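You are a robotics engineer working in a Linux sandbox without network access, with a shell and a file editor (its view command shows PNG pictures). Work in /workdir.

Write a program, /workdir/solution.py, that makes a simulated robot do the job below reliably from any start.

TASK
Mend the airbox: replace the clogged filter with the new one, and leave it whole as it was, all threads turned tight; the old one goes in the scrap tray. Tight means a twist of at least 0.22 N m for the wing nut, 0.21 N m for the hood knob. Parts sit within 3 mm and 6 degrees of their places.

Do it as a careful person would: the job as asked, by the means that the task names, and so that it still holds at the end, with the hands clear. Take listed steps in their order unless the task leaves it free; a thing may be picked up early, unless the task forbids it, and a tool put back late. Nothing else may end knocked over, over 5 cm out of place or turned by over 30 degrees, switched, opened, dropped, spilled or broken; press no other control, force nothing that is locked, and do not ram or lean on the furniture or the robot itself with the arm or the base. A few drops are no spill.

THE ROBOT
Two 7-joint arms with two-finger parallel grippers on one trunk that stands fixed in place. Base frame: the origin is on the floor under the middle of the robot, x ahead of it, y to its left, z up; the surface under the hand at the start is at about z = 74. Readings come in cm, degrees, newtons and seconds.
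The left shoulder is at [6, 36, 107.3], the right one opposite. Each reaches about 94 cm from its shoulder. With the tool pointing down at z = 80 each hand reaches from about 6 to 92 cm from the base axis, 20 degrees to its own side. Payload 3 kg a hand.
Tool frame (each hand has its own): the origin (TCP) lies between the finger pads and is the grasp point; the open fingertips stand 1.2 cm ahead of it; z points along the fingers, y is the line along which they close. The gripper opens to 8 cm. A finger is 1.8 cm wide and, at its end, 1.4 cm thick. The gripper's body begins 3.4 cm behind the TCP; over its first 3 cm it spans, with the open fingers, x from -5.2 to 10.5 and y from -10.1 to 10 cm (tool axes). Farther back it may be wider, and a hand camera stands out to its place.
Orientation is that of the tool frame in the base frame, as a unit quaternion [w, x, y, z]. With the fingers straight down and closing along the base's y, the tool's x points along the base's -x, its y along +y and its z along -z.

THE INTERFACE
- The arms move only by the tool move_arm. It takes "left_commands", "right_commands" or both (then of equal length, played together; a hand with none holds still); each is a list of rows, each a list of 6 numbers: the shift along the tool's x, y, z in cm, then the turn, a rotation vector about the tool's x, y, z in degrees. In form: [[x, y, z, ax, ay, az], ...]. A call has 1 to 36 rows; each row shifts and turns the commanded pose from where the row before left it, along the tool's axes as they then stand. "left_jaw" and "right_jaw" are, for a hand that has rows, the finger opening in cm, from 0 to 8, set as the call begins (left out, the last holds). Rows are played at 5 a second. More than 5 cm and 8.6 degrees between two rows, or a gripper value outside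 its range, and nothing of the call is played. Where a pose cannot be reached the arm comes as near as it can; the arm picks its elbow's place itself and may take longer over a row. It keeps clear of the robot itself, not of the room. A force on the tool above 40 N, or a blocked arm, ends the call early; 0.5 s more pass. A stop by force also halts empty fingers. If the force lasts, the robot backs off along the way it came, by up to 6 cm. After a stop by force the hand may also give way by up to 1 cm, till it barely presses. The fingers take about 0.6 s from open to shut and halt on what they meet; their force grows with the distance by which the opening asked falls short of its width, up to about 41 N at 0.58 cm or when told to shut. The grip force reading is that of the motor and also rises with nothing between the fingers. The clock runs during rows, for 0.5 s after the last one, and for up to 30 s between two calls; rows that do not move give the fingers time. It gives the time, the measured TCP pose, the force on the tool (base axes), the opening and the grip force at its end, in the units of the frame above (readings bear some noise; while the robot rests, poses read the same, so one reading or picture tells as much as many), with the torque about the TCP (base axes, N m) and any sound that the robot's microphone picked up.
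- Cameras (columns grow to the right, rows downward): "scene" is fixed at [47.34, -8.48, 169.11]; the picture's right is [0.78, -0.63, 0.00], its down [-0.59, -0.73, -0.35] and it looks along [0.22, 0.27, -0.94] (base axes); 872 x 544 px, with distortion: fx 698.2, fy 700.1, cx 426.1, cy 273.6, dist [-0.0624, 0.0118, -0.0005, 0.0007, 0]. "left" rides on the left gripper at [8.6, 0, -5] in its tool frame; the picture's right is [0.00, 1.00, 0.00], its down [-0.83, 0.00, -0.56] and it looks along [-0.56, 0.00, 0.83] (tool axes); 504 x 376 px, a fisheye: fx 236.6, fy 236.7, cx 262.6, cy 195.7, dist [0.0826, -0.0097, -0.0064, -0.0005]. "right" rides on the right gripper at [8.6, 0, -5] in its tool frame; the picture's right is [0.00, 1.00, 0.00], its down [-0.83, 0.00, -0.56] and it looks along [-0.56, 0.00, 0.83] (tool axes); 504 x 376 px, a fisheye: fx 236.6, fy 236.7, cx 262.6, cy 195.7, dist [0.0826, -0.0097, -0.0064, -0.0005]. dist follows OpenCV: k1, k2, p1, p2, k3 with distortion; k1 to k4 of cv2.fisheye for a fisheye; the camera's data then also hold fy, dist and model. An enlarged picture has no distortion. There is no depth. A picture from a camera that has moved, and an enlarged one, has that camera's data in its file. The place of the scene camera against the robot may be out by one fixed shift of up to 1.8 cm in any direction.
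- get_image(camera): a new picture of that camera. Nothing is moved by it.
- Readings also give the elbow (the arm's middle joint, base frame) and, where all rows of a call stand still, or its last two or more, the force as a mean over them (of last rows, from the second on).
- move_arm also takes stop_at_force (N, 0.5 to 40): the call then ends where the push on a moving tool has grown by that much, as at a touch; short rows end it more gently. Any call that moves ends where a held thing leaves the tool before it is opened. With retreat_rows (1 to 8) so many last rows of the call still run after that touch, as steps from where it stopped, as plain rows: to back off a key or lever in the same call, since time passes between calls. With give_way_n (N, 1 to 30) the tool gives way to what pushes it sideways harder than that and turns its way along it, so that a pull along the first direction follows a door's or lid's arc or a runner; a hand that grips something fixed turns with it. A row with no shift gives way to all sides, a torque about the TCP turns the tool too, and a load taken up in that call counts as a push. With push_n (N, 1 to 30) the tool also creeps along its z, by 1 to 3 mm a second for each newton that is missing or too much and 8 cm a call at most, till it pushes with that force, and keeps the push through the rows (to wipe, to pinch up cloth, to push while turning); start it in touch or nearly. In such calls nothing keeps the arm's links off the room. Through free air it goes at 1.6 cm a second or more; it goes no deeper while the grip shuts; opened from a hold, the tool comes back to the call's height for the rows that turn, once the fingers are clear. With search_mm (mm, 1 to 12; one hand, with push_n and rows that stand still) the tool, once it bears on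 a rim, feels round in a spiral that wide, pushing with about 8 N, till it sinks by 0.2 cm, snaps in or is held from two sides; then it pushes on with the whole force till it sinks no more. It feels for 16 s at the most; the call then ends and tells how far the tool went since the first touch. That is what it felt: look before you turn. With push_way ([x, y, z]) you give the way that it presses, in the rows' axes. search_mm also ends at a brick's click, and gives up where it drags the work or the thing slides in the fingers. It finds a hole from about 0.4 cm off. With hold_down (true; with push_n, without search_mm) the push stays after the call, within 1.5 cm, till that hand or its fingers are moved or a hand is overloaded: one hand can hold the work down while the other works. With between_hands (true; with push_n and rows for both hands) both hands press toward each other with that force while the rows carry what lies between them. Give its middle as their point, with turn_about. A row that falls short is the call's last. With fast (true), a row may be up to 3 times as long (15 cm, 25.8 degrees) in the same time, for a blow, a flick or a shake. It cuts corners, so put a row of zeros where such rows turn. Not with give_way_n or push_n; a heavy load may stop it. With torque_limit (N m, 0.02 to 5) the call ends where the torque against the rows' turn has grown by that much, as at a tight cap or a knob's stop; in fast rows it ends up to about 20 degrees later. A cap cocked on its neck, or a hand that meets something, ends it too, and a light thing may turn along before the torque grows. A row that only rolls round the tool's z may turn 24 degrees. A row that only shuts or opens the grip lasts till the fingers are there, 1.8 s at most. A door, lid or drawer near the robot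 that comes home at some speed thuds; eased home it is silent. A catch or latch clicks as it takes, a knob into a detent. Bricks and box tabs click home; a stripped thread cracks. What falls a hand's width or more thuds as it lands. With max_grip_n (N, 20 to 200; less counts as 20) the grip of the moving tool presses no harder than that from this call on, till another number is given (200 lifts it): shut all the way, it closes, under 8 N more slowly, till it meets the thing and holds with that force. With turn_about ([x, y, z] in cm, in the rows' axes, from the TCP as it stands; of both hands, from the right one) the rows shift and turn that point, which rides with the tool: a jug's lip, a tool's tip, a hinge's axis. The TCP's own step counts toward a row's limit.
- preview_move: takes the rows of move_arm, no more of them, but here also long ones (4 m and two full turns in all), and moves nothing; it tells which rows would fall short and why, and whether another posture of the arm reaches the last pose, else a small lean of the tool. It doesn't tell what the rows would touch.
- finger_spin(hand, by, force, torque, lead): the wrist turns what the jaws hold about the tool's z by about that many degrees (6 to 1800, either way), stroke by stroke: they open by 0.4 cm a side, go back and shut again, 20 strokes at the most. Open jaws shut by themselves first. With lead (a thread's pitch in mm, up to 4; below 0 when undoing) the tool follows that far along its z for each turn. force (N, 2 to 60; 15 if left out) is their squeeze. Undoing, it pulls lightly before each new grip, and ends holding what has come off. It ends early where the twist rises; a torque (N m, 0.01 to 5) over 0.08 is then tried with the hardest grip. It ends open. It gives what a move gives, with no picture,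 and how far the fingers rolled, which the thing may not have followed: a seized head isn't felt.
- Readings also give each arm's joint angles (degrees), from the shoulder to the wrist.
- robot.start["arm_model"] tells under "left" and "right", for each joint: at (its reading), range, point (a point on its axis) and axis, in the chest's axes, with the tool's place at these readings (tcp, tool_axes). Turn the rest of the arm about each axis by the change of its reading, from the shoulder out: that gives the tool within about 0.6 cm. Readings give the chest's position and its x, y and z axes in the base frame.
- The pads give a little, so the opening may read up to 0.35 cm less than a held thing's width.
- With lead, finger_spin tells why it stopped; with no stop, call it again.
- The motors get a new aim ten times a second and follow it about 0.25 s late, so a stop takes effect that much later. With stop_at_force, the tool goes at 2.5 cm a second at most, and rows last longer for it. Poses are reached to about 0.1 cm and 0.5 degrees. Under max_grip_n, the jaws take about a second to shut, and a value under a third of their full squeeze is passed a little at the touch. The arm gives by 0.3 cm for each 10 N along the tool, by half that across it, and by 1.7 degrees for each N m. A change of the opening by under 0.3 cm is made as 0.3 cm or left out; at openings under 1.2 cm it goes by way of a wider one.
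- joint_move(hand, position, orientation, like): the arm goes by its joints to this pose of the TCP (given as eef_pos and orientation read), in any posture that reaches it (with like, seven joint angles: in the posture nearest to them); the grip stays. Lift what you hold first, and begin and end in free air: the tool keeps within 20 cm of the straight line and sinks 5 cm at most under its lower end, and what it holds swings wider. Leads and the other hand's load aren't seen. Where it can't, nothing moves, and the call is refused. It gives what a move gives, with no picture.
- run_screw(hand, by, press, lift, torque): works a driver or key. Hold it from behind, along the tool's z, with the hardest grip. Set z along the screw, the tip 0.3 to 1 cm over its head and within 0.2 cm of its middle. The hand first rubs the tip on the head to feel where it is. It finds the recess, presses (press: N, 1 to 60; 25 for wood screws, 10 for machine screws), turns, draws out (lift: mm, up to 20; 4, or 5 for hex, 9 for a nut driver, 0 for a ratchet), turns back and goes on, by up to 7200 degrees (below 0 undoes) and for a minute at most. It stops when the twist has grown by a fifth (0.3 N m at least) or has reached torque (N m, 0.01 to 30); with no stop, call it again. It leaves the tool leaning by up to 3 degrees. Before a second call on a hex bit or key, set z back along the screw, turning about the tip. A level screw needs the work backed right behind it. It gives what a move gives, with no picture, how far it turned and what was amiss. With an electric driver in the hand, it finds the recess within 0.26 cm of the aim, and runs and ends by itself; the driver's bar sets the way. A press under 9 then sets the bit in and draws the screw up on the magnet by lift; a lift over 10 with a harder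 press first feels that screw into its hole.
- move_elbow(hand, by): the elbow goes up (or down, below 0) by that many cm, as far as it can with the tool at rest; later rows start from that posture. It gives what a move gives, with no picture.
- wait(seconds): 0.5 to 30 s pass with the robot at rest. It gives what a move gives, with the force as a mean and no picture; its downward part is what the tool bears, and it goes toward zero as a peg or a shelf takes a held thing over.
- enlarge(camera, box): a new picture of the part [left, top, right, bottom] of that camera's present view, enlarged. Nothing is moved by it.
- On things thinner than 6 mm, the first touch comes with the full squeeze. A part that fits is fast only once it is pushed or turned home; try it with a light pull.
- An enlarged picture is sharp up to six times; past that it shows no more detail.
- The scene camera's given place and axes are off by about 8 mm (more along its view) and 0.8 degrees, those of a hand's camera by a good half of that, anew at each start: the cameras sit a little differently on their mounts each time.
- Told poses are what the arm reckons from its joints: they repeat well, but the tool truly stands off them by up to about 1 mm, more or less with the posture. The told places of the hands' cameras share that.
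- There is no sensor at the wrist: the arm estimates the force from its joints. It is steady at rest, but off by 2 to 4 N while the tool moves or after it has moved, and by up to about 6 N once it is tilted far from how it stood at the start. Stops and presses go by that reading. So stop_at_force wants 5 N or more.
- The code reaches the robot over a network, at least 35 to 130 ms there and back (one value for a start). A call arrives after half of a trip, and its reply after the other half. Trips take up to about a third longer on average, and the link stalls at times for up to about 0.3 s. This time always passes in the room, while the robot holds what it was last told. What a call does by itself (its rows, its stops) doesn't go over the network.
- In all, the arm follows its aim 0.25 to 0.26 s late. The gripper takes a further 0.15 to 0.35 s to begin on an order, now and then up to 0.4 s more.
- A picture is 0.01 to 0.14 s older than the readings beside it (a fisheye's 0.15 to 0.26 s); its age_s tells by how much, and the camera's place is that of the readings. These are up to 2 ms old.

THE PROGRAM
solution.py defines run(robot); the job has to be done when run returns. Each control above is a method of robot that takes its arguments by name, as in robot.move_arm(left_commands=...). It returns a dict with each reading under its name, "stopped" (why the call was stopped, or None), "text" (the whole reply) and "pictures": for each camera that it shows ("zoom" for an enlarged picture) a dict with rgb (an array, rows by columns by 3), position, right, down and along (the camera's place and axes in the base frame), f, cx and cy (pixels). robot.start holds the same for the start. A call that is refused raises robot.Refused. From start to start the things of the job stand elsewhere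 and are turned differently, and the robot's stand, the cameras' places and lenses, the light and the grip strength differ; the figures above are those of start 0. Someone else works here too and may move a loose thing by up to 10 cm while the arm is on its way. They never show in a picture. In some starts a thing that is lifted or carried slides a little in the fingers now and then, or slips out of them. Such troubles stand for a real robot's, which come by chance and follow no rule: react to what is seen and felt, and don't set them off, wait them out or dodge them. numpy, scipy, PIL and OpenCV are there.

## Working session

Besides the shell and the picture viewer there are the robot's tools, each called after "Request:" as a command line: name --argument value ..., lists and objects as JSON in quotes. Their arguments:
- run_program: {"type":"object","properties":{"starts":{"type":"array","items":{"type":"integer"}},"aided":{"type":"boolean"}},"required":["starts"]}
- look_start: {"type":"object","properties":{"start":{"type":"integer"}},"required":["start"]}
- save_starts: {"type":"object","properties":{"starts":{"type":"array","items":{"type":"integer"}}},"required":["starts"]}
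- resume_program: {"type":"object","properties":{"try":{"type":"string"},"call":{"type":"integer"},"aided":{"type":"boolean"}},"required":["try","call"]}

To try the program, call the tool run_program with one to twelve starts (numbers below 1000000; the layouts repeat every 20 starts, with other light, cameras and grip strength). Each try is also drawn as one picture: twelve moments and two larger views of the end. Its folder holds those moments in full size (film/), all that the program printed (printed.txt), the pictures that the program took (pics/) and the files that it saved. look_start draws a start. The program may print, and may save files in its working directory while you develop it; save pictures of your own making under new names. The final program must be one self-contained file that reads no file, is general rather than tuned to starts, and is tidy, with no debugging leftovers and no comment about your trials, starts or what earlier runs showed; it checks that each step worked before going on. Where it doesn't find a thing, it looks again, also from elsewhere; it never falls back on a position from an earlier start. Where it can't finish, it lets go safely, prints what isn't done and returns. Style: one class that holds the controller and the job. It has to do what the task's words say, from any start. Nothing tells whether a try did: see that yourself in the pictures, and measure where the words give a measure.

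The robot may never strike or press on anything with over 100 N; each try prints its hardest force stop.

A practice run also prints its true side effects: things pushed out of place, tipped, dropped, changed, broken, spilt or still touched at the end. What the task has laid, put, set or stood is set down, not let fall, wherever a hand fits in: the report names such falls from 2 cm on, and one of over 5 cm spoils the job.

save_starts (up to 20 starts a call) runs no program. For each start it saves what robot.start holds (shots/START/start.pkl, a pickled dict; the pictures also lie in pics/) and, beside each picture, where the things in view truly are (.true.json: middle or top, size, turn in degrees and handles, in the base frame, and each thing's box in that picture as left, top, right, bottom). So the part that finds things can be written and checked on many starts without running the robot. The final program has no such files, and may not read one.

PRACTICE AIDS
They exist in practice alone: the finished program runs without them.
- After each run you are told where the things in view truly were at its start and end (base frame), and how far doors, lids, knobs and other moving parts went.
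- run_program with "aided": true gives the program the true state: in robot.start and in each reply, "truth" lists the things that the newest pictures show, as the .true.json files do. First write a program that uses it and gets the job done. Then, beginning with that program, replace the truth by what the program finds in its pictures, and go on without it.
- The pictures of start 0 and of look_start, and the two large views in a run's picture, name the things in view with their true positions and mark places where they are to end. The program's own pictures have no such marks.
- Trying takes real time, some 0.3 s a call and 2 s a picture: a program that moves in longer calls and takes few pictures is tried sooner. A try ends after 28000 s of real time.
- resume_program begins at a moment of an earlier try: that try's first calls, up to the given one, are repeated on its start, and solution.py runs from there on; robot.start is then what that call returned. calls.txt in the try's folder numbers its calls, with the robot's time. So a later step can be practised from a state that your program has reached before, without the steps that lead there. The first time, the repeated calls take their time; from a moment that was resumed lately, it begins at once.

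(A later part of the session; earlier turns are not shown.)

```bash
cd /workdir; cat runs/026_start16/dev.txt | cut -c1-190 | head -330
```

```text
[0 0s 0r] STEP 0 find the airbox
      fit#0 sight_hood HOOD [1] m 0.86 [64.8  -0.26 80.01] yaw 89.6 tilt 0.1
      fit#1 calibrate HOOD [7] m 0.83 [65.37 -0.48 79.15] yaw 89.7 tilt 0.1
      fit#2 calibrate HOOD [8] m 0.73 [65.53 -0.14 79.08] yaw 89.8 tilt 0.3
      fit#3 calibrate HOOD [9] m 0.78 [65.21  0.12 79.33] yaw 88.9 tilt 0.0
      fit#4 calibrate HOOD [10] m 0.84 [64.86  0.31 79.05] yaw 89.9 tilt 0.1
      fit#5 calibrate HOOD [11] m 0.84 [64.66 -0.04 79.12] yaw 89.8 tilt 0.1
      stop: stopped in row 23 (right hand): the force on the tool changed by as much as was asked; the commanded pose now 
   touch 87.50999999999999 guess 87.08899772664726 [-1.3, 1.3, 1.0]
      fit#6 calibrate HOOD [2] m 0.83 [64.99 -0.31 80.  ] yaw 90.1 tilt 0.1
      fit#7 calibrate HOOD [3] m 0.72 [64.72 -0.14 79.92] yaw 90.2 tilt 0.2
      fit#8 calibrate HOOD [4] m 0.84 [64.74  0.16 79.98] yaw 90.0 tilt 0.1
      fit#9 calibrate HOOD [5] m 0.81 [65.04  0.32 79.92] yaw 90.2 tilt 0.1
      fit#10 calibrate HOOD [6] m 0.83 [65.3   0.17 79.93] yaw 90.2 tilt 0.1
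      fit#11 calibrate HOOD [7] m 0.81 [65.36 -0.48 79.15] yaw 89.8 tilt 0.1
      fit#12 calibrate HOOD [8] m 0.73 [65.54 -0.13 79.08] yaw 90.0 tilt 0.3
      fit#13 calibrate HOOD [9] m 0.82 [65.28  0.3  79.12] yaw 89.9 tilt 0.2
      fit#14 calibrate HOOD [10] m 0.84 [64.86  0.31 79.05] yaw 89.9 tilt 0.0
      fit#15 calibrate HOOD [11] m 0.85 [64.66 -0.04 79.12] yaw 89.8 tilt 0.1
   survey [65.1  -0.1  75.41] 89.85813188071442 err [ 0.1  -0.1   0.06] yaw -0 tilt 0/0 [ 0.19 -0.09 -0.69 -0.03 -0.14 -0.13] [0.2  0.06 0.4  0.16 0.07 0.  ]
[39 61s 56r] STEP 1 find the scrap tray
      fit#16 recognise TRAY [13] m 0.57 [67.63 21.85 75.39] yaw 90.5 tilt 2.0
      fit#17 recognise TRAY [13] m 0.38 [67.69 21.73 75.29] yaw 90.3 tilt 0.0
      fit#18 recognise TRAY [14, 15] m 0.79 [67.52 21.5  75.16] yaw 90.2 tilt 1.1
      fit#19 recognise TRAY [14, 15] m 0.75 [67.48 21.51 75.17] yaw 90.1 tilt 0.0
   found scrap tray [ 2.38 21.61 -0.24] err [-0.02  0.01 -0.23] yaw 0 tilt 0/0 | base 
[52 82s 82r] STEP 2 find the new filter
      fit#20 recognise FILTER [17] m 0.88 [ 60.06 -15.3   75.33] yaw -34.0 tilt 0.6
      fit#21 recognise FILTER [17] m 0.84 [ 60.07 -15.28  75.3 ] yaw -34.2 tilt 0.0
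      fit#22 recognise FILTER [18, 19] m 0.73 [ 60.14 -15.29  75.38] yaw -34.1 tilt 0.3
      fit#23 recognise FILTER [18, 19] m 0.73 [ 60.12 -15.3   75.38] yaw -34.1 tilt 0.0
   found new filter [ -4.97 -15.2   -0.02] err [ 0.12 -0.1  -0.02] yaw -0 tilt 0/0 | base 
[64 106s 109r] STEP 3 take off the hood knob
      fit#24 recognise KNOB [20, 21] m 0.81 [65.11 -0.07 87.41] yaw 98.2 tilt 0.7
      fit#25 recognise KNOB [20, 21] m 0.79 [65.1  -0.09 87.41] yaw 97.9 tilt 0.0
      fit#26 recognise BASE [20, 21] m 0.68 [65.22  0.05 75.46] yaw 88.8 tilt 0.1
      fit#27 recognise BASE [20, 21] m 0.66 [65.21  0.06 75.48] yaw 88.5 tilt 0.0
   found hood knob [ 0.01  0.01 12.  ] err [ 0.1  -0.09 -0.09] yaw 8 tilt 0/0 | base err [0.21 0.06 0.08] yaw -1 tilt 0/0
   grip right hood knob [ 65.1   -0.09  88.86 -22.05   0.     0.  ] e [ 0.02 -0.03 -0.05] w 2.83 h 12.00
      twist 220 Tz 0.07 F [-3.7, 1.5, 0.6] w 2.83
   grip right hood knob [ 65.1   -0.09  88.91 -41.66   0.     0.  ] e [-0.   -0.02 -0.02] w 2.97 h 12.05
      twist 240 Tz -0.09 F [-2.8, 2.7, -1.4] w 2.97
   grip right hood knob [ 65.1   -0.09  88.96 -41.66   0.     0.  ] e [0.02 0.01 0.03] w 2.97 h 12.11
      twist 240 Tz 0.05 F [-3.1, 1.3, 1.2] w 2.97
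   grip right hood knob [ 65.1   -0.09  89.02 -41.66   0.     0.  ] e [ 0.08 -0.07 -0.02] w 2.83 h 12.16
      twist 240 Tz 0.03 F [-2.3, 1.6, 2.3] w 2.83
   grip right hood knob [ 65.1   -0.09  89.07 -41.66   0.     0.  ] e [ 0.07  0.04 -0.01] w 2.97 h 12.21
      twist 240 Tz -0.13 F [-1.1, 1.9, 3.1] w 2.97
   grip right hood knob [ 65.1   -0.09  89.12 -41.66   0.     0.  ] e [ 0.03 -0.06  0.03] w 2.97 h 12.27
      twist 240 Tz -0.01 F [-1.3, 5.2, 0.2] w 2.97
   grip right hood knob [ 65.1   -0.09  89.18 -41.66   0.     0.  ] e [0.06 0.02 0.  ] w 2.83 h 12.32
      twist 240 Tz -0.03 F [-1.9, 1.9, 1.0] w 2.83
   grip right hood knob [ 65.1   -0.09  89.23 -41.66   0.     0.  ] e [ 0.06 -0.04 -0.  ] w 3.01 h 12.37
      twist 240 Tz -0.02 F [-1.9, 0.0, -0.5] w 3.01
   grip right hood knob [ 65.1   -0.09  89.28 -41.66   0.     0.  ] e [ 0.06 -0.05  0.04] w 2.97 h 12.43
      twist 240 Tz -0.03 F [-1.6, 0.3, 1.7] w 2.97
   grip right hood knob [ 65.1   -0.09  89.34 -41.66   0.     0.  ] e [ 0.03  0.01 -0.02] w 2.83 h 12.48
      twist 240 Tz -0.23 F [-1.0, 1.6, 1.8] w 2.83
   grip right hood knob [ 65.1   -0.09  89.39 -41.66   0.     0.  ] e [ 0.02 -0.06 -0.04] w 2.97 h 12.53
      twist 240 Tz -0.02 F [-1.6, 2.2, -0.7] w 2.97
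   grip right hood knob [ 65.1   -0.09  89.44 -41.66   0.     0.  ] e [-0.01 -0.   -0.01] w 2.97 h 12.59
      twist 240 Tz -0.08 F [-0.2, 1.9, 0.6] w 2.97
   grip right hood knob [ 65.1   -0.09  89.46 -41.66   0.     0.  ] e [-0.    0.04  0.02] w 2.83 h 12.60
      twist 240 Tz -0.1 F [-0.3, 2.1, 1.5] w 2.83
      fit#28 comes_free HOOD [22] m 0.78 [65.19 -0.14 79.51] yaw 90.7 tilt 0.1
      fit#29 comes_free HOOD [23] m 0.80 [65.14 -0.13 79.5 ] yaw 90.5 tilt 0.0
      fit#30 check_hold KNOB [24] m 0.69 [53.56  2.33 79.28] yaw 120.1 tilt 0.9
   hold hood knob change [ 0.11 -0.02  0.04  0.15 -0.59 -0.14] err [ 0.05 -0.06 -0.01] yaw 7 tilt 1/0
      stop: stopped in row 15 (right hand): the force on the tool changed by as much as was asked; the commanded pose now 
   release hood knob [53.84  2.39 76.88 -0.11  0.    0.23] [-11.52   2.31  -0.07] F [0.8, 2.1, 1.2]
[137 307s 334r] STEP 3 take off the hood knob
      fit#31 recognise KNOB [25, 26] m 0.56 [53.69  2.39 75.45] yaw 179.8 tilt 0.4
      fit#32 recognise KNOB [25, 26] m 0.56 [53.7   2.4  75.46] yaw -179.9 tilt 0.0
   found hood knob [-11.4    2.5    0.05] err [-0.    0.    0.06] yaw 7 tilt 0/0 | base 
[145 321s 349r] STEP 4 take off the hood
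      fit#33 recognise HOOD [27, 28] m 0.84 [65.17 -0.15 79.57] yaw 90.7 tilt 0.4
      fit#34 recognise HOOD [27, 28] m 0.84 [65.2  -0.12 79.57] yaw 90.8 tilt 0.0
      fit#35 recognise BASE [27, 28] m 0.62 [65.27  0.04 75.51] yaw 88.5 tilt 0.6
      fit#36 recognise BASE [27, 28] m 0.59 [65.22  0.02 75.52] yaw 88.6 tilt 0.0
   found hood [ 0.1  -0.02  4.16] err [ 0.1  -0.12  0.02] yaw -0 tilt 0/0 | base err [0.22 0.02 0.12] yaw -1 tilt 0/0
      fit#37 pick HOOD [29] m 0.86 [65.16 -0.05 79.58] yaw 90.8 tilt 0.1
   grip left hood [ 65.2   -0.12  85.37 -89.23  -0.    -0.  ] e [-0.23 -0.24  0.14] w 5.77 h 4.16
      fit#38 check_hold HOOD [30] m 0.78 [53.42 24.62 79.42] yaw -180.0 tilt 0.2
   hold hood change [ 0.1  -0.02  0.06 -0.14  0.26 -0.32] err [ 0.04 -0.07 -0.03] yaw 0 tilt 0/0
      stop: stopped in row 15 (left hand): the force on the tool changed by as much as was asked; the commanded pose now l
   release hood [53.85 24.67 81.36 -0.57 -0.35 -0.57] [-11.72  24.59  -0.18] F [-0.5, 1.8, 1.5]
[167 375s 415r] STEP 4 take off the hood
      fit#39 recognise HOOD [31, 32] m 0.89 [53.55 24.58 75.43] yaw 179.6 tilt 0.1
      fit#40 recognise HOOD [31, 32] m 0.87 [53.55 24.59 75.43] yaw 179.6 tilt 0.0
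   found hood [-11.55  24.68   0.02] err [ 0.05 -0.01  0.08] yaw -0 tilt 0/0 | base 
[174 383s 424r] STEP 5 take off the wing nut
      fit#41 recognise NUT [33, 34] m 0.66 [65.15 -0.1  85.34] yaw 179.0 tilt 0.8
      fit#42 recognise NUT [33, 34] m 0.69 [65.13 -0.1  85.34] yaw 179.3 tilt 0.0
      fit#43 recognise BASE [33, 34] m 0.55 [65.41  0.02 75.52] yaw 87.4 tilt 1.4
      fit#44 recognise BASE [33, 34] m 0.52 [65.3   0.   75.52] yaw 86.8 tilt 0.0
   found wing nut [ 0.04 -0.    9.93] err [ 0.13 -0.1  -0.01] yaw -1 tilt 0/0 | base err [0.3  0.   0.12] yaw -3 tilt 0/0
   grip left wing nut [ 65.13  -0.1   86.76 -90.72   0.     0.  ] e [-0.06 -0.03  0.01] w 1.4 h 9.93
      twist 136 Tz -0.04 F [1.8, 3.3, 0.7] w 1.33
   grip left wing nut [  65.13   -0.1    86.79 -134.26    0.      0.  ] e [-0.08  0.02 -0.03] w 1.33 h 9.96
      twist 180 Tz 0.02 F [0.0, 2.7, 0.8] w 1.33
   grip left wing nut [  65.13   -0.1    86.84 -134.26    0.      0.  ] e [-0.07 -0.05 -0.02] w 1.33 h 10.01
      twist 180 Tz 0.07 F [-0.9, 3.6, 1.7] w 1.33
   grip left wing nut [  65.13   -0.1    86.88 -134.26    0.      0.  ] e [-0.08  0.01 -0.02] w 1.33 h 10.05
      twist 180 Tz -0.12 F [-1.7, 3.5, 0.0] w 1.33
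   grip left wing nut [  65.13   -0.1    86.93 -134.26    0.      0.  ] e [-0.12 -0.04 -0.01] w 1.33 h 10.10
      twist 180 Tz -0.07 F [0.7, 2.0, 0.8] w 1.33
   grip left wing nut [  65.13   -0.1    86.97 -134.26    0.      0.  ] e [-0.14 -0.03  0.02] w 1.29 h 10.14
      twist 180 Tz -0.09 F [1.7, 3.5, 4.0] w 1.29
   grip left wing nut [  65.13   -0.1    87.02 -134.26    0.      0.  ] e [-0.06  0.    0.04] w 1.33 h 10.19
      twist 180 Tz -0.07 F [0.3, 2.3, 0.4] w 1.33
      stop: stopped in row 1 (left hand): the held thing left the tool; the commanded pose is now the measured one
   grip left wing nut [ 65.13  -0.1   87.06 -44.26   0.     0.  ] e [-0.11 -0.03 -0.06] w 5.0 h 10.23
[214 486s 518r]   !! the fingers did not close squarely on the wing nut
[214 486s 518r] STEP 5 take off the wing nut
      fit#45 recognise NUT [35, 36] m 0.67 [65.18 -0.09 85.66] yaw 69.7 tilt 0.9
      fit#46 recognise NUT [35, 36] m 0.67 [65.19 -0.1  85.66] yaw 69.5 tilt 0.0
      fit#47 recognise BASE [35, 36] m 0.56 [65.4   0.04 75.55] yaw 87.1 tilt 1.3
      fit#48 recognise BASE [35, 36] m 0.50 [65.31 -0.02 75.57] yaw 87.2 tilt 0.0
   found wing nut [ 0.09 -0.   10.25] err [ 0.19 -0.1   0.01] yaw 2 tilt 0/0 | base err [ 0.31 -0.02  0.17] yaw -3 tilt 0/0
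   grip right wing nut [65.19 -0.1  87.08 69.53  0.    0.  ] e [ 0.01 -0.01 -0.11] w 3.25 h 10.25
      twist 129 Tz -0.11 F [-2.0, 1.5, 0.7] w 3.25
   grip right wing nut [65.19 -0.1  87.11 18.25  0.    0.  ] e [ 0.    0.04 -0.11] w 3.25 h 10.29
      twist 180 Tz -0.16 F [-2.7, 1.5, 1.5] w 3.25
   grip right wing nut [65.19 -0.1  87.16 18.25  0.    0.  ] e [ 0.05 -0.04 -0.16] w 3.25 h 10.33
      twist 180 Tz 0.01 F [-4.3, 0.6, 2.6] w 3.25
   grip right wing nut [65.19 -0.1  87.2  18.25  0.    0.  ] e [ 0.01  0.01 -0.09] w 3.25 h 10.38
      twist 180 Tz -0.01 F [-1.6, 0.9, 1.1] w 3.25
   grip right wing nut [65.19 -0.1  87.25 18.25  0.    0.  ] e [ 0.02 -0.02 -0.12] w 3.25 h 10.42
      twist 180 Tz -0.05 F [-3.3, 2.3, -0.1] w 3.25
   grip right wing nut [65.19 -0.1  87.29 18.25  0.    0.  ] e [ 0.    0.01 -0.11] w 3.25 h 10.47
      twist 180 Tz -0.02 F [-2.1, 1.9, 0.3] w 3.25
   grip right wing nut [65.19 -0.1  87.34 18.25  0.    0.  ] e [ 0.05  0.01 -0.17] w 3.25 h 10.51
      twist 180 Tz -0.03 F [-1.5, 0.3, 0.0] w 3.25
   grip right wing nut [65.19 -0.1  87.38 18.25  0.    0.  ] e [ 0.03  0.01 -0.17] w 3.25 h 10.55
      twist 180 Tz -0.1 F [-2.6, 0.8, 1.4] w 3.25
   grip right wing nut [65.19 -0.1  87.38 18.25  0.    0.  ] e [ 0.02  0.   -0.09] w 3.25 h 10.55
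      twist 180 Tz -0.05 F [-1.6, 0.7, 1.3] w 3.25
      fit#49 comes_free PLATE [37] m 0.75 [65.09 -0.17 83.74] yaw 89.4 tilt 0.1
      fit#50 comes_free PLATE [38] m 0.72 [65.07 -0.17 83.74] yaw 89.4 tilt 0.0
      fit#51 check_hold NUT [39] m 0.84 [ 53.65 -25.    79.25] yaw 30.4 tilt 1.0
   hold wing nut change [-0.16  0.01  0.16  0.39  0.44 -0.32] err [ 0.24  0.03 -0.09] yaw -2 tilt 1/1
      stop: stopped in row 16 (right hand): the force on the tool changed by as much as was asked; the commanded pose now 
   release wing nut [ 53.41 -25.18  76.75  29.55   0.16   0.28] [-11.8  -25.09  -0.29] F [-0.9, -0.7, 1.7]
[273 622s 634r] STEP 5 take off the wing nut
      fit#52 recognise NUT [40, 41] m 0.71 [ 53.4  -25.26  75.44] yaw 31.4 tilt 0.9
      fit#53 recognise NUT [40, 41] m 0.70 [ 53.39 -25.27  75.45] yaw 31.4 tilt 0.0
   found wing nut [-11.7  -25.17   0.04] err [ 0.09 -0.17  0.1 ] yaw -1 tilt 0/0 | base 
[280 631s 644r] STEP 6 take off the retaining plate
      fit#54 recognise PLATE [42, 43] m 0.75 [65.18 -0.12 83.87] yaw 88.6 tilt 1.1
      fit#55 recognise PLATE [42, 43] m 0.72 [65.18 -0.11 83.86] yaw 88.8 tilt 0.0
      fit#56 recognise BASE [42, 43] m 0.57 [65.41  0.04 75.6 ] yaw 87.4 tilt 1.3
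      fit#57 recognise BASE [42, 43] m 0.50 [65.33 -0.03 75.61] yaw 87.4 tilt 0.0
   found retaining plate [ 0.09 -0.01  8.45] err [ 0.18 -0.11  0.06] yaw -0 tilt 0/0 | base err [ 0.23 -0.03  0.21] yaw -3 tilt 0/0
      fit#58 pick PLATE [44] m 0.67 [65.09 -0.07 83.8 ] yaw 89.7 tilt 0.2
   grip left retaining plate [ 65.18  -0.11  85.86 -91.23  -0.    -0.  ] e [-0.1   0.08 -0.08] w 1.93 h 8.45
      fit#59 check_hold PLATE [45] m 0.68 [59.14  9.91 79.11] yaw 149.5 tilt 0.6
   hold retaining plate change [-0.06 -0.    0.16  0.07 -0.45 -0.02] err [ 0.13 -0.07 -0.08] yaw -0 tilt 1/0
      stop: stopped in row 14 (left hand): the force on the tool changed by as much as was asked; the commanded pose now l
   release retaining plate [ 59.03   9.99  77.33 -30.63   0.27   1.  ] [-6.23 10.01 -0.3 ] F [-0.3, 2.1, 1.3]
[301 677s 695r] STEP 6 take off the retaining plate
      fit#60 recognise PLATE [46, 47] m 0.64 [59.01  9.81 75.37] yaw -33.1 tilt 1.2
      fit#61 recognise PLATE [46, 47] m 0.62 [59.02  9.79 75.35] yaw -33.0 tilt 0.0
   found retaining plate [-6.08  9.89 -0.05] err [ 0.02 -0.01 -0.05] yaw 0 tilt 0/0 | base 
[308 686s 705r] STEP 7 put the old filter in the tray
      fit#62 recognise TRAY [48, 49] m 0.79 [67.56 21.48 75.13] yaw 90.0 tilt 1.5
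      fit#63 recognise TRAY [48, 49] m 0.73 [67.51 21.48 75.14] yaw 90.1 tilt 0.0
   found scrap tray [ 2.41 21.58 -0.27] err [ 0.01 -0.02 -0.26] yaw 0 tilt 0/0 | base 
      fit#64 recognise FILTER [50, 51] m 0.81 [65.28 -0.17 79.57] yaw 90.0 tilt 0.0
      fit#65 recognise FILTER [50, 51] m 0.81 [65.28 -0.17 79.56] yaw 90.0 tilt 0.0
      fit#66 recognise BASE [50, 51] m 0.58 [65.4   0.03 75.6 ] yaw 87.6 tilt 1.4
      fit#67 recognise BASE [50, 51] m 0.54 [65.3  -0.02 75.58] yaw 87.8 tilt 0.0
   found old filter [ 0.18 -0.07  4.15] err [ 0.18 -0.07 -0.04] yaw 0 tilt 0/0 | base err [ 0.2  -0.02  0.18] yaw -2 tilt 0/0
      fit#68 pick FILTER [52] m 0.88 [65.17 -0.18 79.53] yaw 90.2 tilt 0.2
   grip left old filter [ 65.28   1.03  83.26 -89.96 -25.     0.  ] e [ 0.04 -0.02  0.08] w 4.38 h 4.15
      fit#69 check_hold FILTER [53] m 0.59 [67.49 21.55 79.56] yaw 0.2 tilt 1.5
   hold old filter change [ 0.05  0.02 -0.1   0.66 -0.96 -0.11] err [-0.04  0.03 -0.01] yaw -1 tilt 1/1
      stop: stopped in row 13 (left hand): the force on the tool changed by as much as was asked; the commanded pose now l
   release old filter [  68.7    21.57   79.44 -179.77  -24.82    0.53] [ 2.14 21.56  0.24] F [-1.0, 1.4, 2.0]
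[336 751s 767r] STEP 7 put the old filter in the tray
      fit#70 recognise TRAY [54, 55] m 0.78 [67.53 21.48 75.16] yaw 90.0 tilt 1.3
      fit#71 recognise TRAY [54, 55] m 0.72 [67.49 21.47 75.16] yaw 89.9 tilt 0.0
   found scrap tray [ 2.4  21.57 -0.25] err [-0.01 -0.03 -0.24] yaw -0 tilt 0/0 | base 
      fit#72 recognise FILTER [56, 57] m 0.85 [67.63 21.5  75.72] yaw 0.6 tilt 0.3
      fit#73 recognise FILTER [56, 57] m 0.83 [67.62 21.51 75.72] yaw 0.5 tilt 0.0
   found old filter [ 2.52 21.61  0.31] err [ 0.02 -0.09 -0.08] yaw 1 tilt 0/0 | base 
[349 770s 786r] STEP 8 fit the new filter
      fit#74 recognise FILTER [58, 59] m 0.82 [ 60.19 -15.3   75.37] yaw -34.2 tilt 0.4
      fit#75 recognise FILTER [58, 59] m 0.80 [ 60.17 -15.3   75.37] yaw -34.1 tilt 0.0
   found new filter [ -4.93 -15.2   -0.04] err [ 0.17 -0.1  -0.03] yaw -0 tilt 0/0 | base 
      fit#76 recognise BASE [60, 61] m 0.59 [65.32 -0.11 75.43] yaw 88.6 tilt 0.5
      fit#77 recognise BASE [60, 61] m 0.58 [65.27 -0.13 75.4 ] yaw 88.8 tilt 0.0
      fit#78 pick FILTER [62] m 0.69 [ 59.98 -15.2   75.34] yaw -34.4 tilt 0.4
   grip right new filter [ 61.16 -15.98  79.07 145.87 -25.    -0.  ] e [-0.19 -0.04 -0.17] w 4.38 h -0.04
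      fit#79 check_hold FILTER [63] m 0.61 [65.12  0.23 89.41] yaw -91.3 tilt 0.8
   hold new filter change [-0.29  0.    0.17  0.03 -0.53  0.06] err [0.04 0.11 0.02] yaw 1 tilt 1/1
      stop: stopped in row 10 (right hand): the force on the tool changed by as much as was asked; the commanded pose now 
      fit#80 check_hold FILTER [64] m 0.65 [65.07 -0.16 81.02] yaw -91.7 tilt 0.4
   hold new filter change [ 0.02  0.04  0.06 -0.01 -0.05  0.38] err [ 0.08  0.14 -0.1 ] yaw 0 tilt 0/1
      stop: stopped in row 14 (right hand): the force on the tool changed by as much as was asked; the commanded pose now 
   release new filter [ 65.19  -1.39  83.18  89.26 -25.32   0.33] [-0.12  0.18  4.13] F [-0.7, 2.9, 0.4]
[382 836s 851r] STEP 8 fit the new filter
      fit#81 recognise FILTER [65, 66] m 0.95 [65.06 -0.18 79.48] yaw -91.3 tilt 0.7
      fit#82 recognise FILTER [65, 66] m 0.94 [65.11 -0.18 79.49] yaw -91.3 tilt 0.0
      fit#83 recognise BASE [65, 66] m 0.56 [65.28 -0.19 75.4 ] yaw 90.2 tilt 1.0
      fit#84 recognise BASE [65, 66] m 0.48 [65.18 -0.09 75.44] yaw 90.3 tilt 0.0
   found new filter [ 0.01 -0.08  4.08] err [ 0.01 -0.08 -0.11] yaw -0 tilt 0/0 | base err [ 0.08 -0.09  0.04] yaw 0 tilt 0/0
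[390 851s 867r] STEP 9 fit the retaining plate
      fit#85 recognise PLATE [67, 68] m 0.65 [59.02  9.78 75.33] yaw -32.9 tilt 1.0
      fit#86 recognise PLATE [67, 68] m 0.63 [59.03  9.77 75.32] yaw -32.9 tilt 0.0
   found retaining plate [-6.07  9.87 -0.09] err [ 0.03 -0.03 -0.08] yaw 0 tilt 0/0 | base 
      fit#87 recognise BASE [69, 70] m 0.56 [65.35  0.04 75.49] yaw 89.3 tilt 1.0
      fit#88 recognise BASE [69, 70] m 0.54 [65.32 -0.01 75.53] yaw 89.1 tilt 0.0
      fit#89 pick PLATE [71] m 0.77 [59.22  9.7  75.31] yaw -32.9 tilt 0.1
   grip right retaining plate [ 59.03   9.77  77.32 -32.92   0.     0.  ] e [ 0.13 -0.16 -0.07] w 4.03 h -0.09
[410 892s 906r]   !! the fingers did not close squarely on the retaining plate
[410 892s 906r] STEP 9 fit the retaining plate
      fit#90 recognise PLATE [72, 73] m 0.59 [59.11  9.9  75.38] yaw -33.0 tilt 1.2
      fit#91 recognise PLATE [72, 73] m 0.58 [59.12  9.88 75.37] yaw -33.0 tilt 0.0
   found retaining plate [-5.97  9.98 -0.04] err [ 0.02 -0.02 -0.03] yaw -0 tilt 0/0 | base 
      stop: stopped in row 13 (left hand): the arm was blocked; the commanded pose is now the measured one
[419 914s 926r]   !! the left arm did not get through (stopped in row 13 (left hand): the arm was blocked; the commanded pose is now the measured one)
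[419 914s 926r] STEP 9 fit the retaining plate
      fit#92 recognise PLATE [74, 75] m 0.64 [59.13  9.88 75.36] yaw -32.8 tilt 1.1
      fit#93 recognise PLATE [74, 75] m 0.62 [59.14  9.87 75.35] yaw -32.8 tilt 0.0
   found retaining plate [-5.96  9.97 -0.06] err [ 0.04 -0.03 -0.05] yaw 0 tilt 0/0 | base 
      fit#94 pick PLATE [76] m 0.75 [59.32  9.77 75.33] yaw -32.9 tilt 0.1
   grip right retaining plate [ 59.14   9.87  77.35 -32.84   0.     0.  ] e [-0.06 -0.06 -0.08] w 4.03 h -0.06
[433 945s 958r]   !! the fingers did not close squarely on the retaining plate
[433 945s 958r] STEP 9 fit the retaining plate
      fit#95 recognise PLATE [77, 78] m 0.63 [59.22  9.99 75.35] yaw -33.3 tilt 1.2
      fit#96 recognise PLATE [77, 78] m 0.60 [59.23  9.98 75.33] yaw -33.4 tilt 0.0
   found retaining plate [-5.87 10.08 -0.07] err [ 0.03 -0.02 -0.07] yaw -0 tilt 0/0 | base 
      fit#97 pick PLATE [79] m 0.76 [59.44  9.89 75.31] yaw -33.3 tilt 0.1
   grip right retaining plate [ 59.23   9.98  77.33 -33.37   0.     0.  ] e [-0.04 -0.1  -0.09] w 4.03 h -0.07
[449 982s 993r]   !! the fingers did not close squarely on the retaining plate
[449 982s 993r] STEP 9 fit the retaining plate
      fit#98 recognise PLATE [80, 81] m 0.60 [59.3  10.05 75.38] yaw -33.4 tilt 1.3
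      fit#99 recognise PLATE [80, 81] m 0.59 [59.31 10.04 75.36] yaw -33.5 tilt 0.0
   found retaining plate [-5.79 10.14 -0.05] err [ 0.11 -0.06 -0.04] yaw -1 tilt 0/0 | base 
      fit#100 pick PLATE [82] m 0.76 [59.5   9.94 75.33] yaw -33.2 tilt 0.1
   grip right retaining plate [ 59.31  10.04  77.36 -33.51   0.     0.  ] e [-0.04 -0.04 -0.09] w 4.03 h -0.05
[465 1018s 1027r]   !! the fingers did not close squarely on the retaining plate
[465 1018s 1028r] STEP 9 fit the retaining plate
      fit#101 recognise PLATE [83, 84] m 0.61 [59.32 10.1  75.35] yaw -33.7 tilt 1.2
      fit#102 recognise PLATE [83, 84] m 0.60 [59.33 10.09 75.34] yaw -33.8 tilt 0.0
   found retaining plate [-5.77 10.19 -0.07] err [ 0.13 -0.11 -0.06] yaw 0 tilt 0/0 | base 
      fit#103 pick PLATE [85] m 0.75 [59.52 10.01 75.32] yaw -33.6 tilt 0.1
   grip right retaining plate [ 59.33  10.09  77.34 -33.8    0.     0.  ] e [-0.05 -0.03 -0.15] w 3.95 h -0.07
[481 1054s 1053r]   !! the fingers did not close squarely on the retaining plate
[481 1054s 1053r] STEP 9 fit the retaining plate
      fit#104 recognise PLATE [86, 87] m 0.61 [59.37 10.15 75.36] yaw -34.1 tilt 1.2
      fit#105 recognise PLATE [86, 87] m 0.59 [59.38 10.13 75.34] yaw -34.2 tilt 0.0
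   found retaining plate [-5.72 10.23 -0.07] err [ 0.08 -0.07 -0.06] yaw -0 tilt 0/0 | base 
      fit#106 pick PLATE [88] m 0.76 [59.57 10.03 75.32] yaw -34.0 tilt 0.1
   grip right retaining plate [ 59.38  10.13  77.34 -34.19   0.     0.  ] e [-0.03 -0.02  0.08] w 1.93 h -0.07
      fit#107 check_hold PLATE [89] m 0.68 [65.23  0.18 89.58] yaw 88.9 tilt 0.1
   hold retaining plate change [-0.18 -0.   -0.04  0.27 -0.57 -0.03] err [ 0.12  0.02 -0.02] yaw -0 tilt 0/0
      stop: stopped in row 16 (right hand): the force on the tool changed by as much as was asked; the commanded pose now 
   release retaining plate [65.21 -0.26 85.87 88.54  0.25  0.24] [-0.11 -0.03  8.29] F [-1.3, 0.1, 0.4]
[505 1107s 1094r] STEP 9 fit the retaining plate
      fit#108 recognise PLATE [90, 91] m 0.72 [65.25 -0.18 83.86] yaw 88.5 tilt 1.1
      fit#109 recognise PLATE [90, 91] m 0.68 [65.25 -0.18 83.86] yaw 88.7 tilt 0.0
      fit#110 recognise BASE [90, 91] m 0.61 [65.35  0.07 75.58] yaw 88.5 tilt 1.2
      fit#111 recognise BASE [90, 91] m 0.51 [65.29 -0.01 75.6 ] yaw 88.3 tilt 0.0
   found retaining plate [ 0.16 -0.08  8.45] err [ 0.15 -0.08  0.06] yaw -0 tilt 0/0 | base err [ 0.19 -0.01  0.2 ] yaw -2 tilt 0/0
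[512 1115s 1101r] STEP 10 fit the wing nut
      fit#112 recognise NUT [92, 93] m 0.73 [ 53.41 -25.26  75.41] yaw 31.6 tilt 1.0
      fit#113 recognise NUT [92, 93] m 0.70 [ 53.41 -25.27  75.41] yaw 31.6 tilt 0.0
   found wing nut [-11.69 -25.17  -0.  ] err [ 0.11 -0.17  0.06] yaw -0 tilt 0/0 | base 
      fit#114 pick NUT [94] m 0.67 [ 53.41 -25.22  75.36] yaw 31.5 tilt 0.0
   grip right wing nut [ 53.41 -25.27  76.83  31.58  -0.    -0.  ] e [-0.04 -0.01  0.06] w 3.29 h -0.00
      fit#115 check_hold NUT [95] m 0.78 [65.44 -0.04 89.41] yaw -1.4 tilt 1.2
   hold wing nut change [-0.12 -0.01  0.2   0.71  0.49 -0.34] err [ 0.21 -0.12 -0.2 ] yaw 1 tilt 1/2
      stop: stopped in row 16 (right hand): the force on the tool changed by as much as was asked; the commanded pose now 
   release wing nut [65.1   0.08 87.42 -2.29 -0.45  0.35] [-0.04  0.07 10.13] F [-1.9, 2.6, 0.4]
[533 1153s 1122r] STEP 10 fit the wing nut
      fit#116 recognise NUT [96, 97] m 0.67 [65.12 -0.08 85.81] yaw -1.8 tilt 0.0
      fit#117 recognise NUT [96, 97] m 0.67 [65.11 -0.08 85.81] yaw -1.8 tilt 0.0
      fit#118 recognise BASE [96, 97] m 0.52 [65.18 -0.23 75.62] yaw 89.6 tilt 0.8
      fit#119 recognise BASE [96, 97] m 0.53 [65.13 -0.2  75.59] yaw 90.2 tilt 0.0
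   found wing nut [ 0.02  0.02 10.41] err [ 0.11 -0.08 -0.04] yaw 0 tilt 0/0 | base err [ 0.13 -0.2   0.19] yaw 0 tilt 0/0
[541 1169s 1133r] STEP 11 tighten the wing nut
      fit#120 recognise NUT [98, 99] m 0.69 [65.2  -0.12 85.92] yaw -2.2 tilt 1.2
      fit#121 recognise NUT [98, 99] m 0.69 [65.18 -0.12 85.93] yaw -2.3 tilt 0.0
      fit#122 recognise BASE [98, 99] m 0.57 [65.35  0.02 75.58] yaw 89.2 tilt 1.0
      fit#123 recognise BASE [98, 99] m 0.56 [65.3  -0.01 75.56] yaw 88.8 tilt 0.0
   found wing nut [ 0.09 -0.02 10.52] err [ 0.18 -0.12  0.08] yaw -0 tilt 0/0 | base err [ 0.3  -0.01  0.16] yaw -1 tilt 0/0
   grip right wing nut [ 65.18  -0.12  87.35 177.73   0.     0.  ] e [ 0.06 -0.06 -0.04] w 3.29 h 10.52
      twist -223 Tz -0.02 F [-3.0, 4.0, 0.9] w 3.29
   grip right wing nut [ 65.18  -0.12  87.29 134.25   0.     0.  ] e [ 0.02 -0.03 -0.03] w 3.25 h 10.46
      twist -180 Tz -0.17 F [-2.0, 2.1, 0.3] w 3.25
   grip right wing nut [ 65.18  -0.12  87.24 134.25   0.     0.  ] e [ 0.05 -0.07  0.01] w 3.25 h 10.42
      twist -180 Tz -0.08 F [-1.6, 2.0, 0.1] w 3.25
   grip right wing nut [ 65.18  -0.12  87.2  134.25   0.     0.  ] e [ 0.04 -0.07 -0.02] w 3.25 h 10.37
      twist -180 Tz -0.05 F [-1.0, 3.5, -0.1] w 3.25
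   grip right wing nut [ 65.18  -0.12  87.15 134.25   0.     0.  ] e [ 0.02 -0.07 -0.02] w 3.25 h 10.33
      twist -180 Tz 0.04 F [-1.6, 2.5, 1.3] w 3.25
   grip right wing nut [ 65.18  -0.12  87.11 134.25   0.     0.  ] e [ 0.01 -0.04 -0.02] w 3.25 h 10.28
      twist -180 Tz -0.02 F [-1.4, 3.7, -0.4] w 3.25
   grip right wing nut [ 65.18  -0.12  87.06 134.25   0.     0.  ] e [ 0.06 -0.08  0.08] w 3.25 h 10.24
      twist -180 Tz -0.06 F [-1.1, 2.6, 2.3] w 3.25
   grip right wing nut [65.18 -0.12 87.02 44.25  0.    0.  ] e [-0.    0.   -0.01] w 1.4 h 10.19
      twist -90 Tz -0.09 F [-1.9, 2.3, 0.7] w 1.4
   grip right wing nut [ 65.18  -0.12  87.   134.25   0.     0.  ] e [ 0.01 -0.05  0.04] w 1.4 h 10.17
      twist -180 Tz 0.2 F [-2.9, 2.3, -0.4] w 1.4
   grip right wing nut [ 65.18  -0.12  86.95 134.25   0.     0.  ] e [ 0.02 -0.04  0.01] w 1.4 h 10.12
      twist -180 Tz 0.0 F [-1.8, 1.0, 2.9] w 1.4
   grip right wing nut [ 65.18  -0.12  86.91 134.25   0.     0.  ] e [ 0.03 -0.14  0.02] w 1.4 h 10.08
      twist -180 Tz -0.2 F [-3.1, 2.9, 4.4] w 1.4
   grip right wing nut [ 65.18  -0.12  86.86 134.25   0.     0.  ] e [ 0.09 -0.06  0.03] w 1.4 h 10.03
      twist -180 Tz -0.15 F [-0.4, 3.9, 3.1] w 1.4
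   grip right wing nut [ 65.18  -0.12  86.83 134.25   0.     0.  ] e [ 0.06 -0.05  0.03] w 1.4 h 10.00
      twist -180 Tz 0.05 F [-1.4, 1.5, 0.1] w 1.33
   grip right wing nut [ 65.18  -0.12  86.83 134.25   0.     0.  ] e [ 0.06 -0.05  0.02] w 1.33 h 10.00
      stop: stopped in row 6 (right hand): the torque grew by the amount asked; the commanded pose is now the measured one
      twist -31 Tz -0.11 F [-3.0, 0.1, 2.0] w 1.33
      twist -7 Tz 0.32 F [-1.5, -0.7, 1.7] w 1.36
      twist -7 Tz 0.62 F [-4.4, -2.6, 0.5] w 1.36
      fit#124 recognise NUT [100, 101] m 0.67 [65.18 -0.05 85.39] yaw -148.6 tilt 1.0
      fit#125 recognise NUT [100, 101] m 0.67 [65.19 -0.07 85.39] yaw -148.9 tilt 0.0
      fit#126 recognise BASE [100, 101] m 0.55 [65.37 -0.15 75.55] yaw 89.7 tilt 1.0
      fit#127 recognise BASE [100, 101] m 0.54 [65.27 -0.18 75.51] yaw 90.0 tilt 0.0
   found wing nut [0.09 0.03 9.99] err [ 0.19 -0.07  0.04] yaw 2 tilt 0/0 | base err [ 0.27 -0.18  0.11] yaw 1 tilt 0/0
[614 1361s 1331r] STEP 12 fit the hood
      fit#128 recognise HOOD [102, 103] m 0.89 [53.56 24.57 75.43] yaw 179.7 tilt 0.1
      fit#129 recognise HOOD [102, 103] m 0.89 [53.56 24.57 75.43] yaw 179.7 tilt 0.0
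   found hood [-11.54  24.67   0.02] err [ 0.06 -0.03  0.08] yaw -0 tilt 0/0 | base 
      fit#130 recognise BASE [104, 105] m 0.58 [65.16 -0.2  75.53] yaw 90.7 tilt 1.0
      fit#131 recognise BASE [104, 105] m 0.55 [65.12 -0.13 75.52] yaw 90.8 tilt 0.0
      fit#132 pick HOOD [106] m 0.86 [53.52 24.56 75.39] yaw 179.8 tilt 0.1
```

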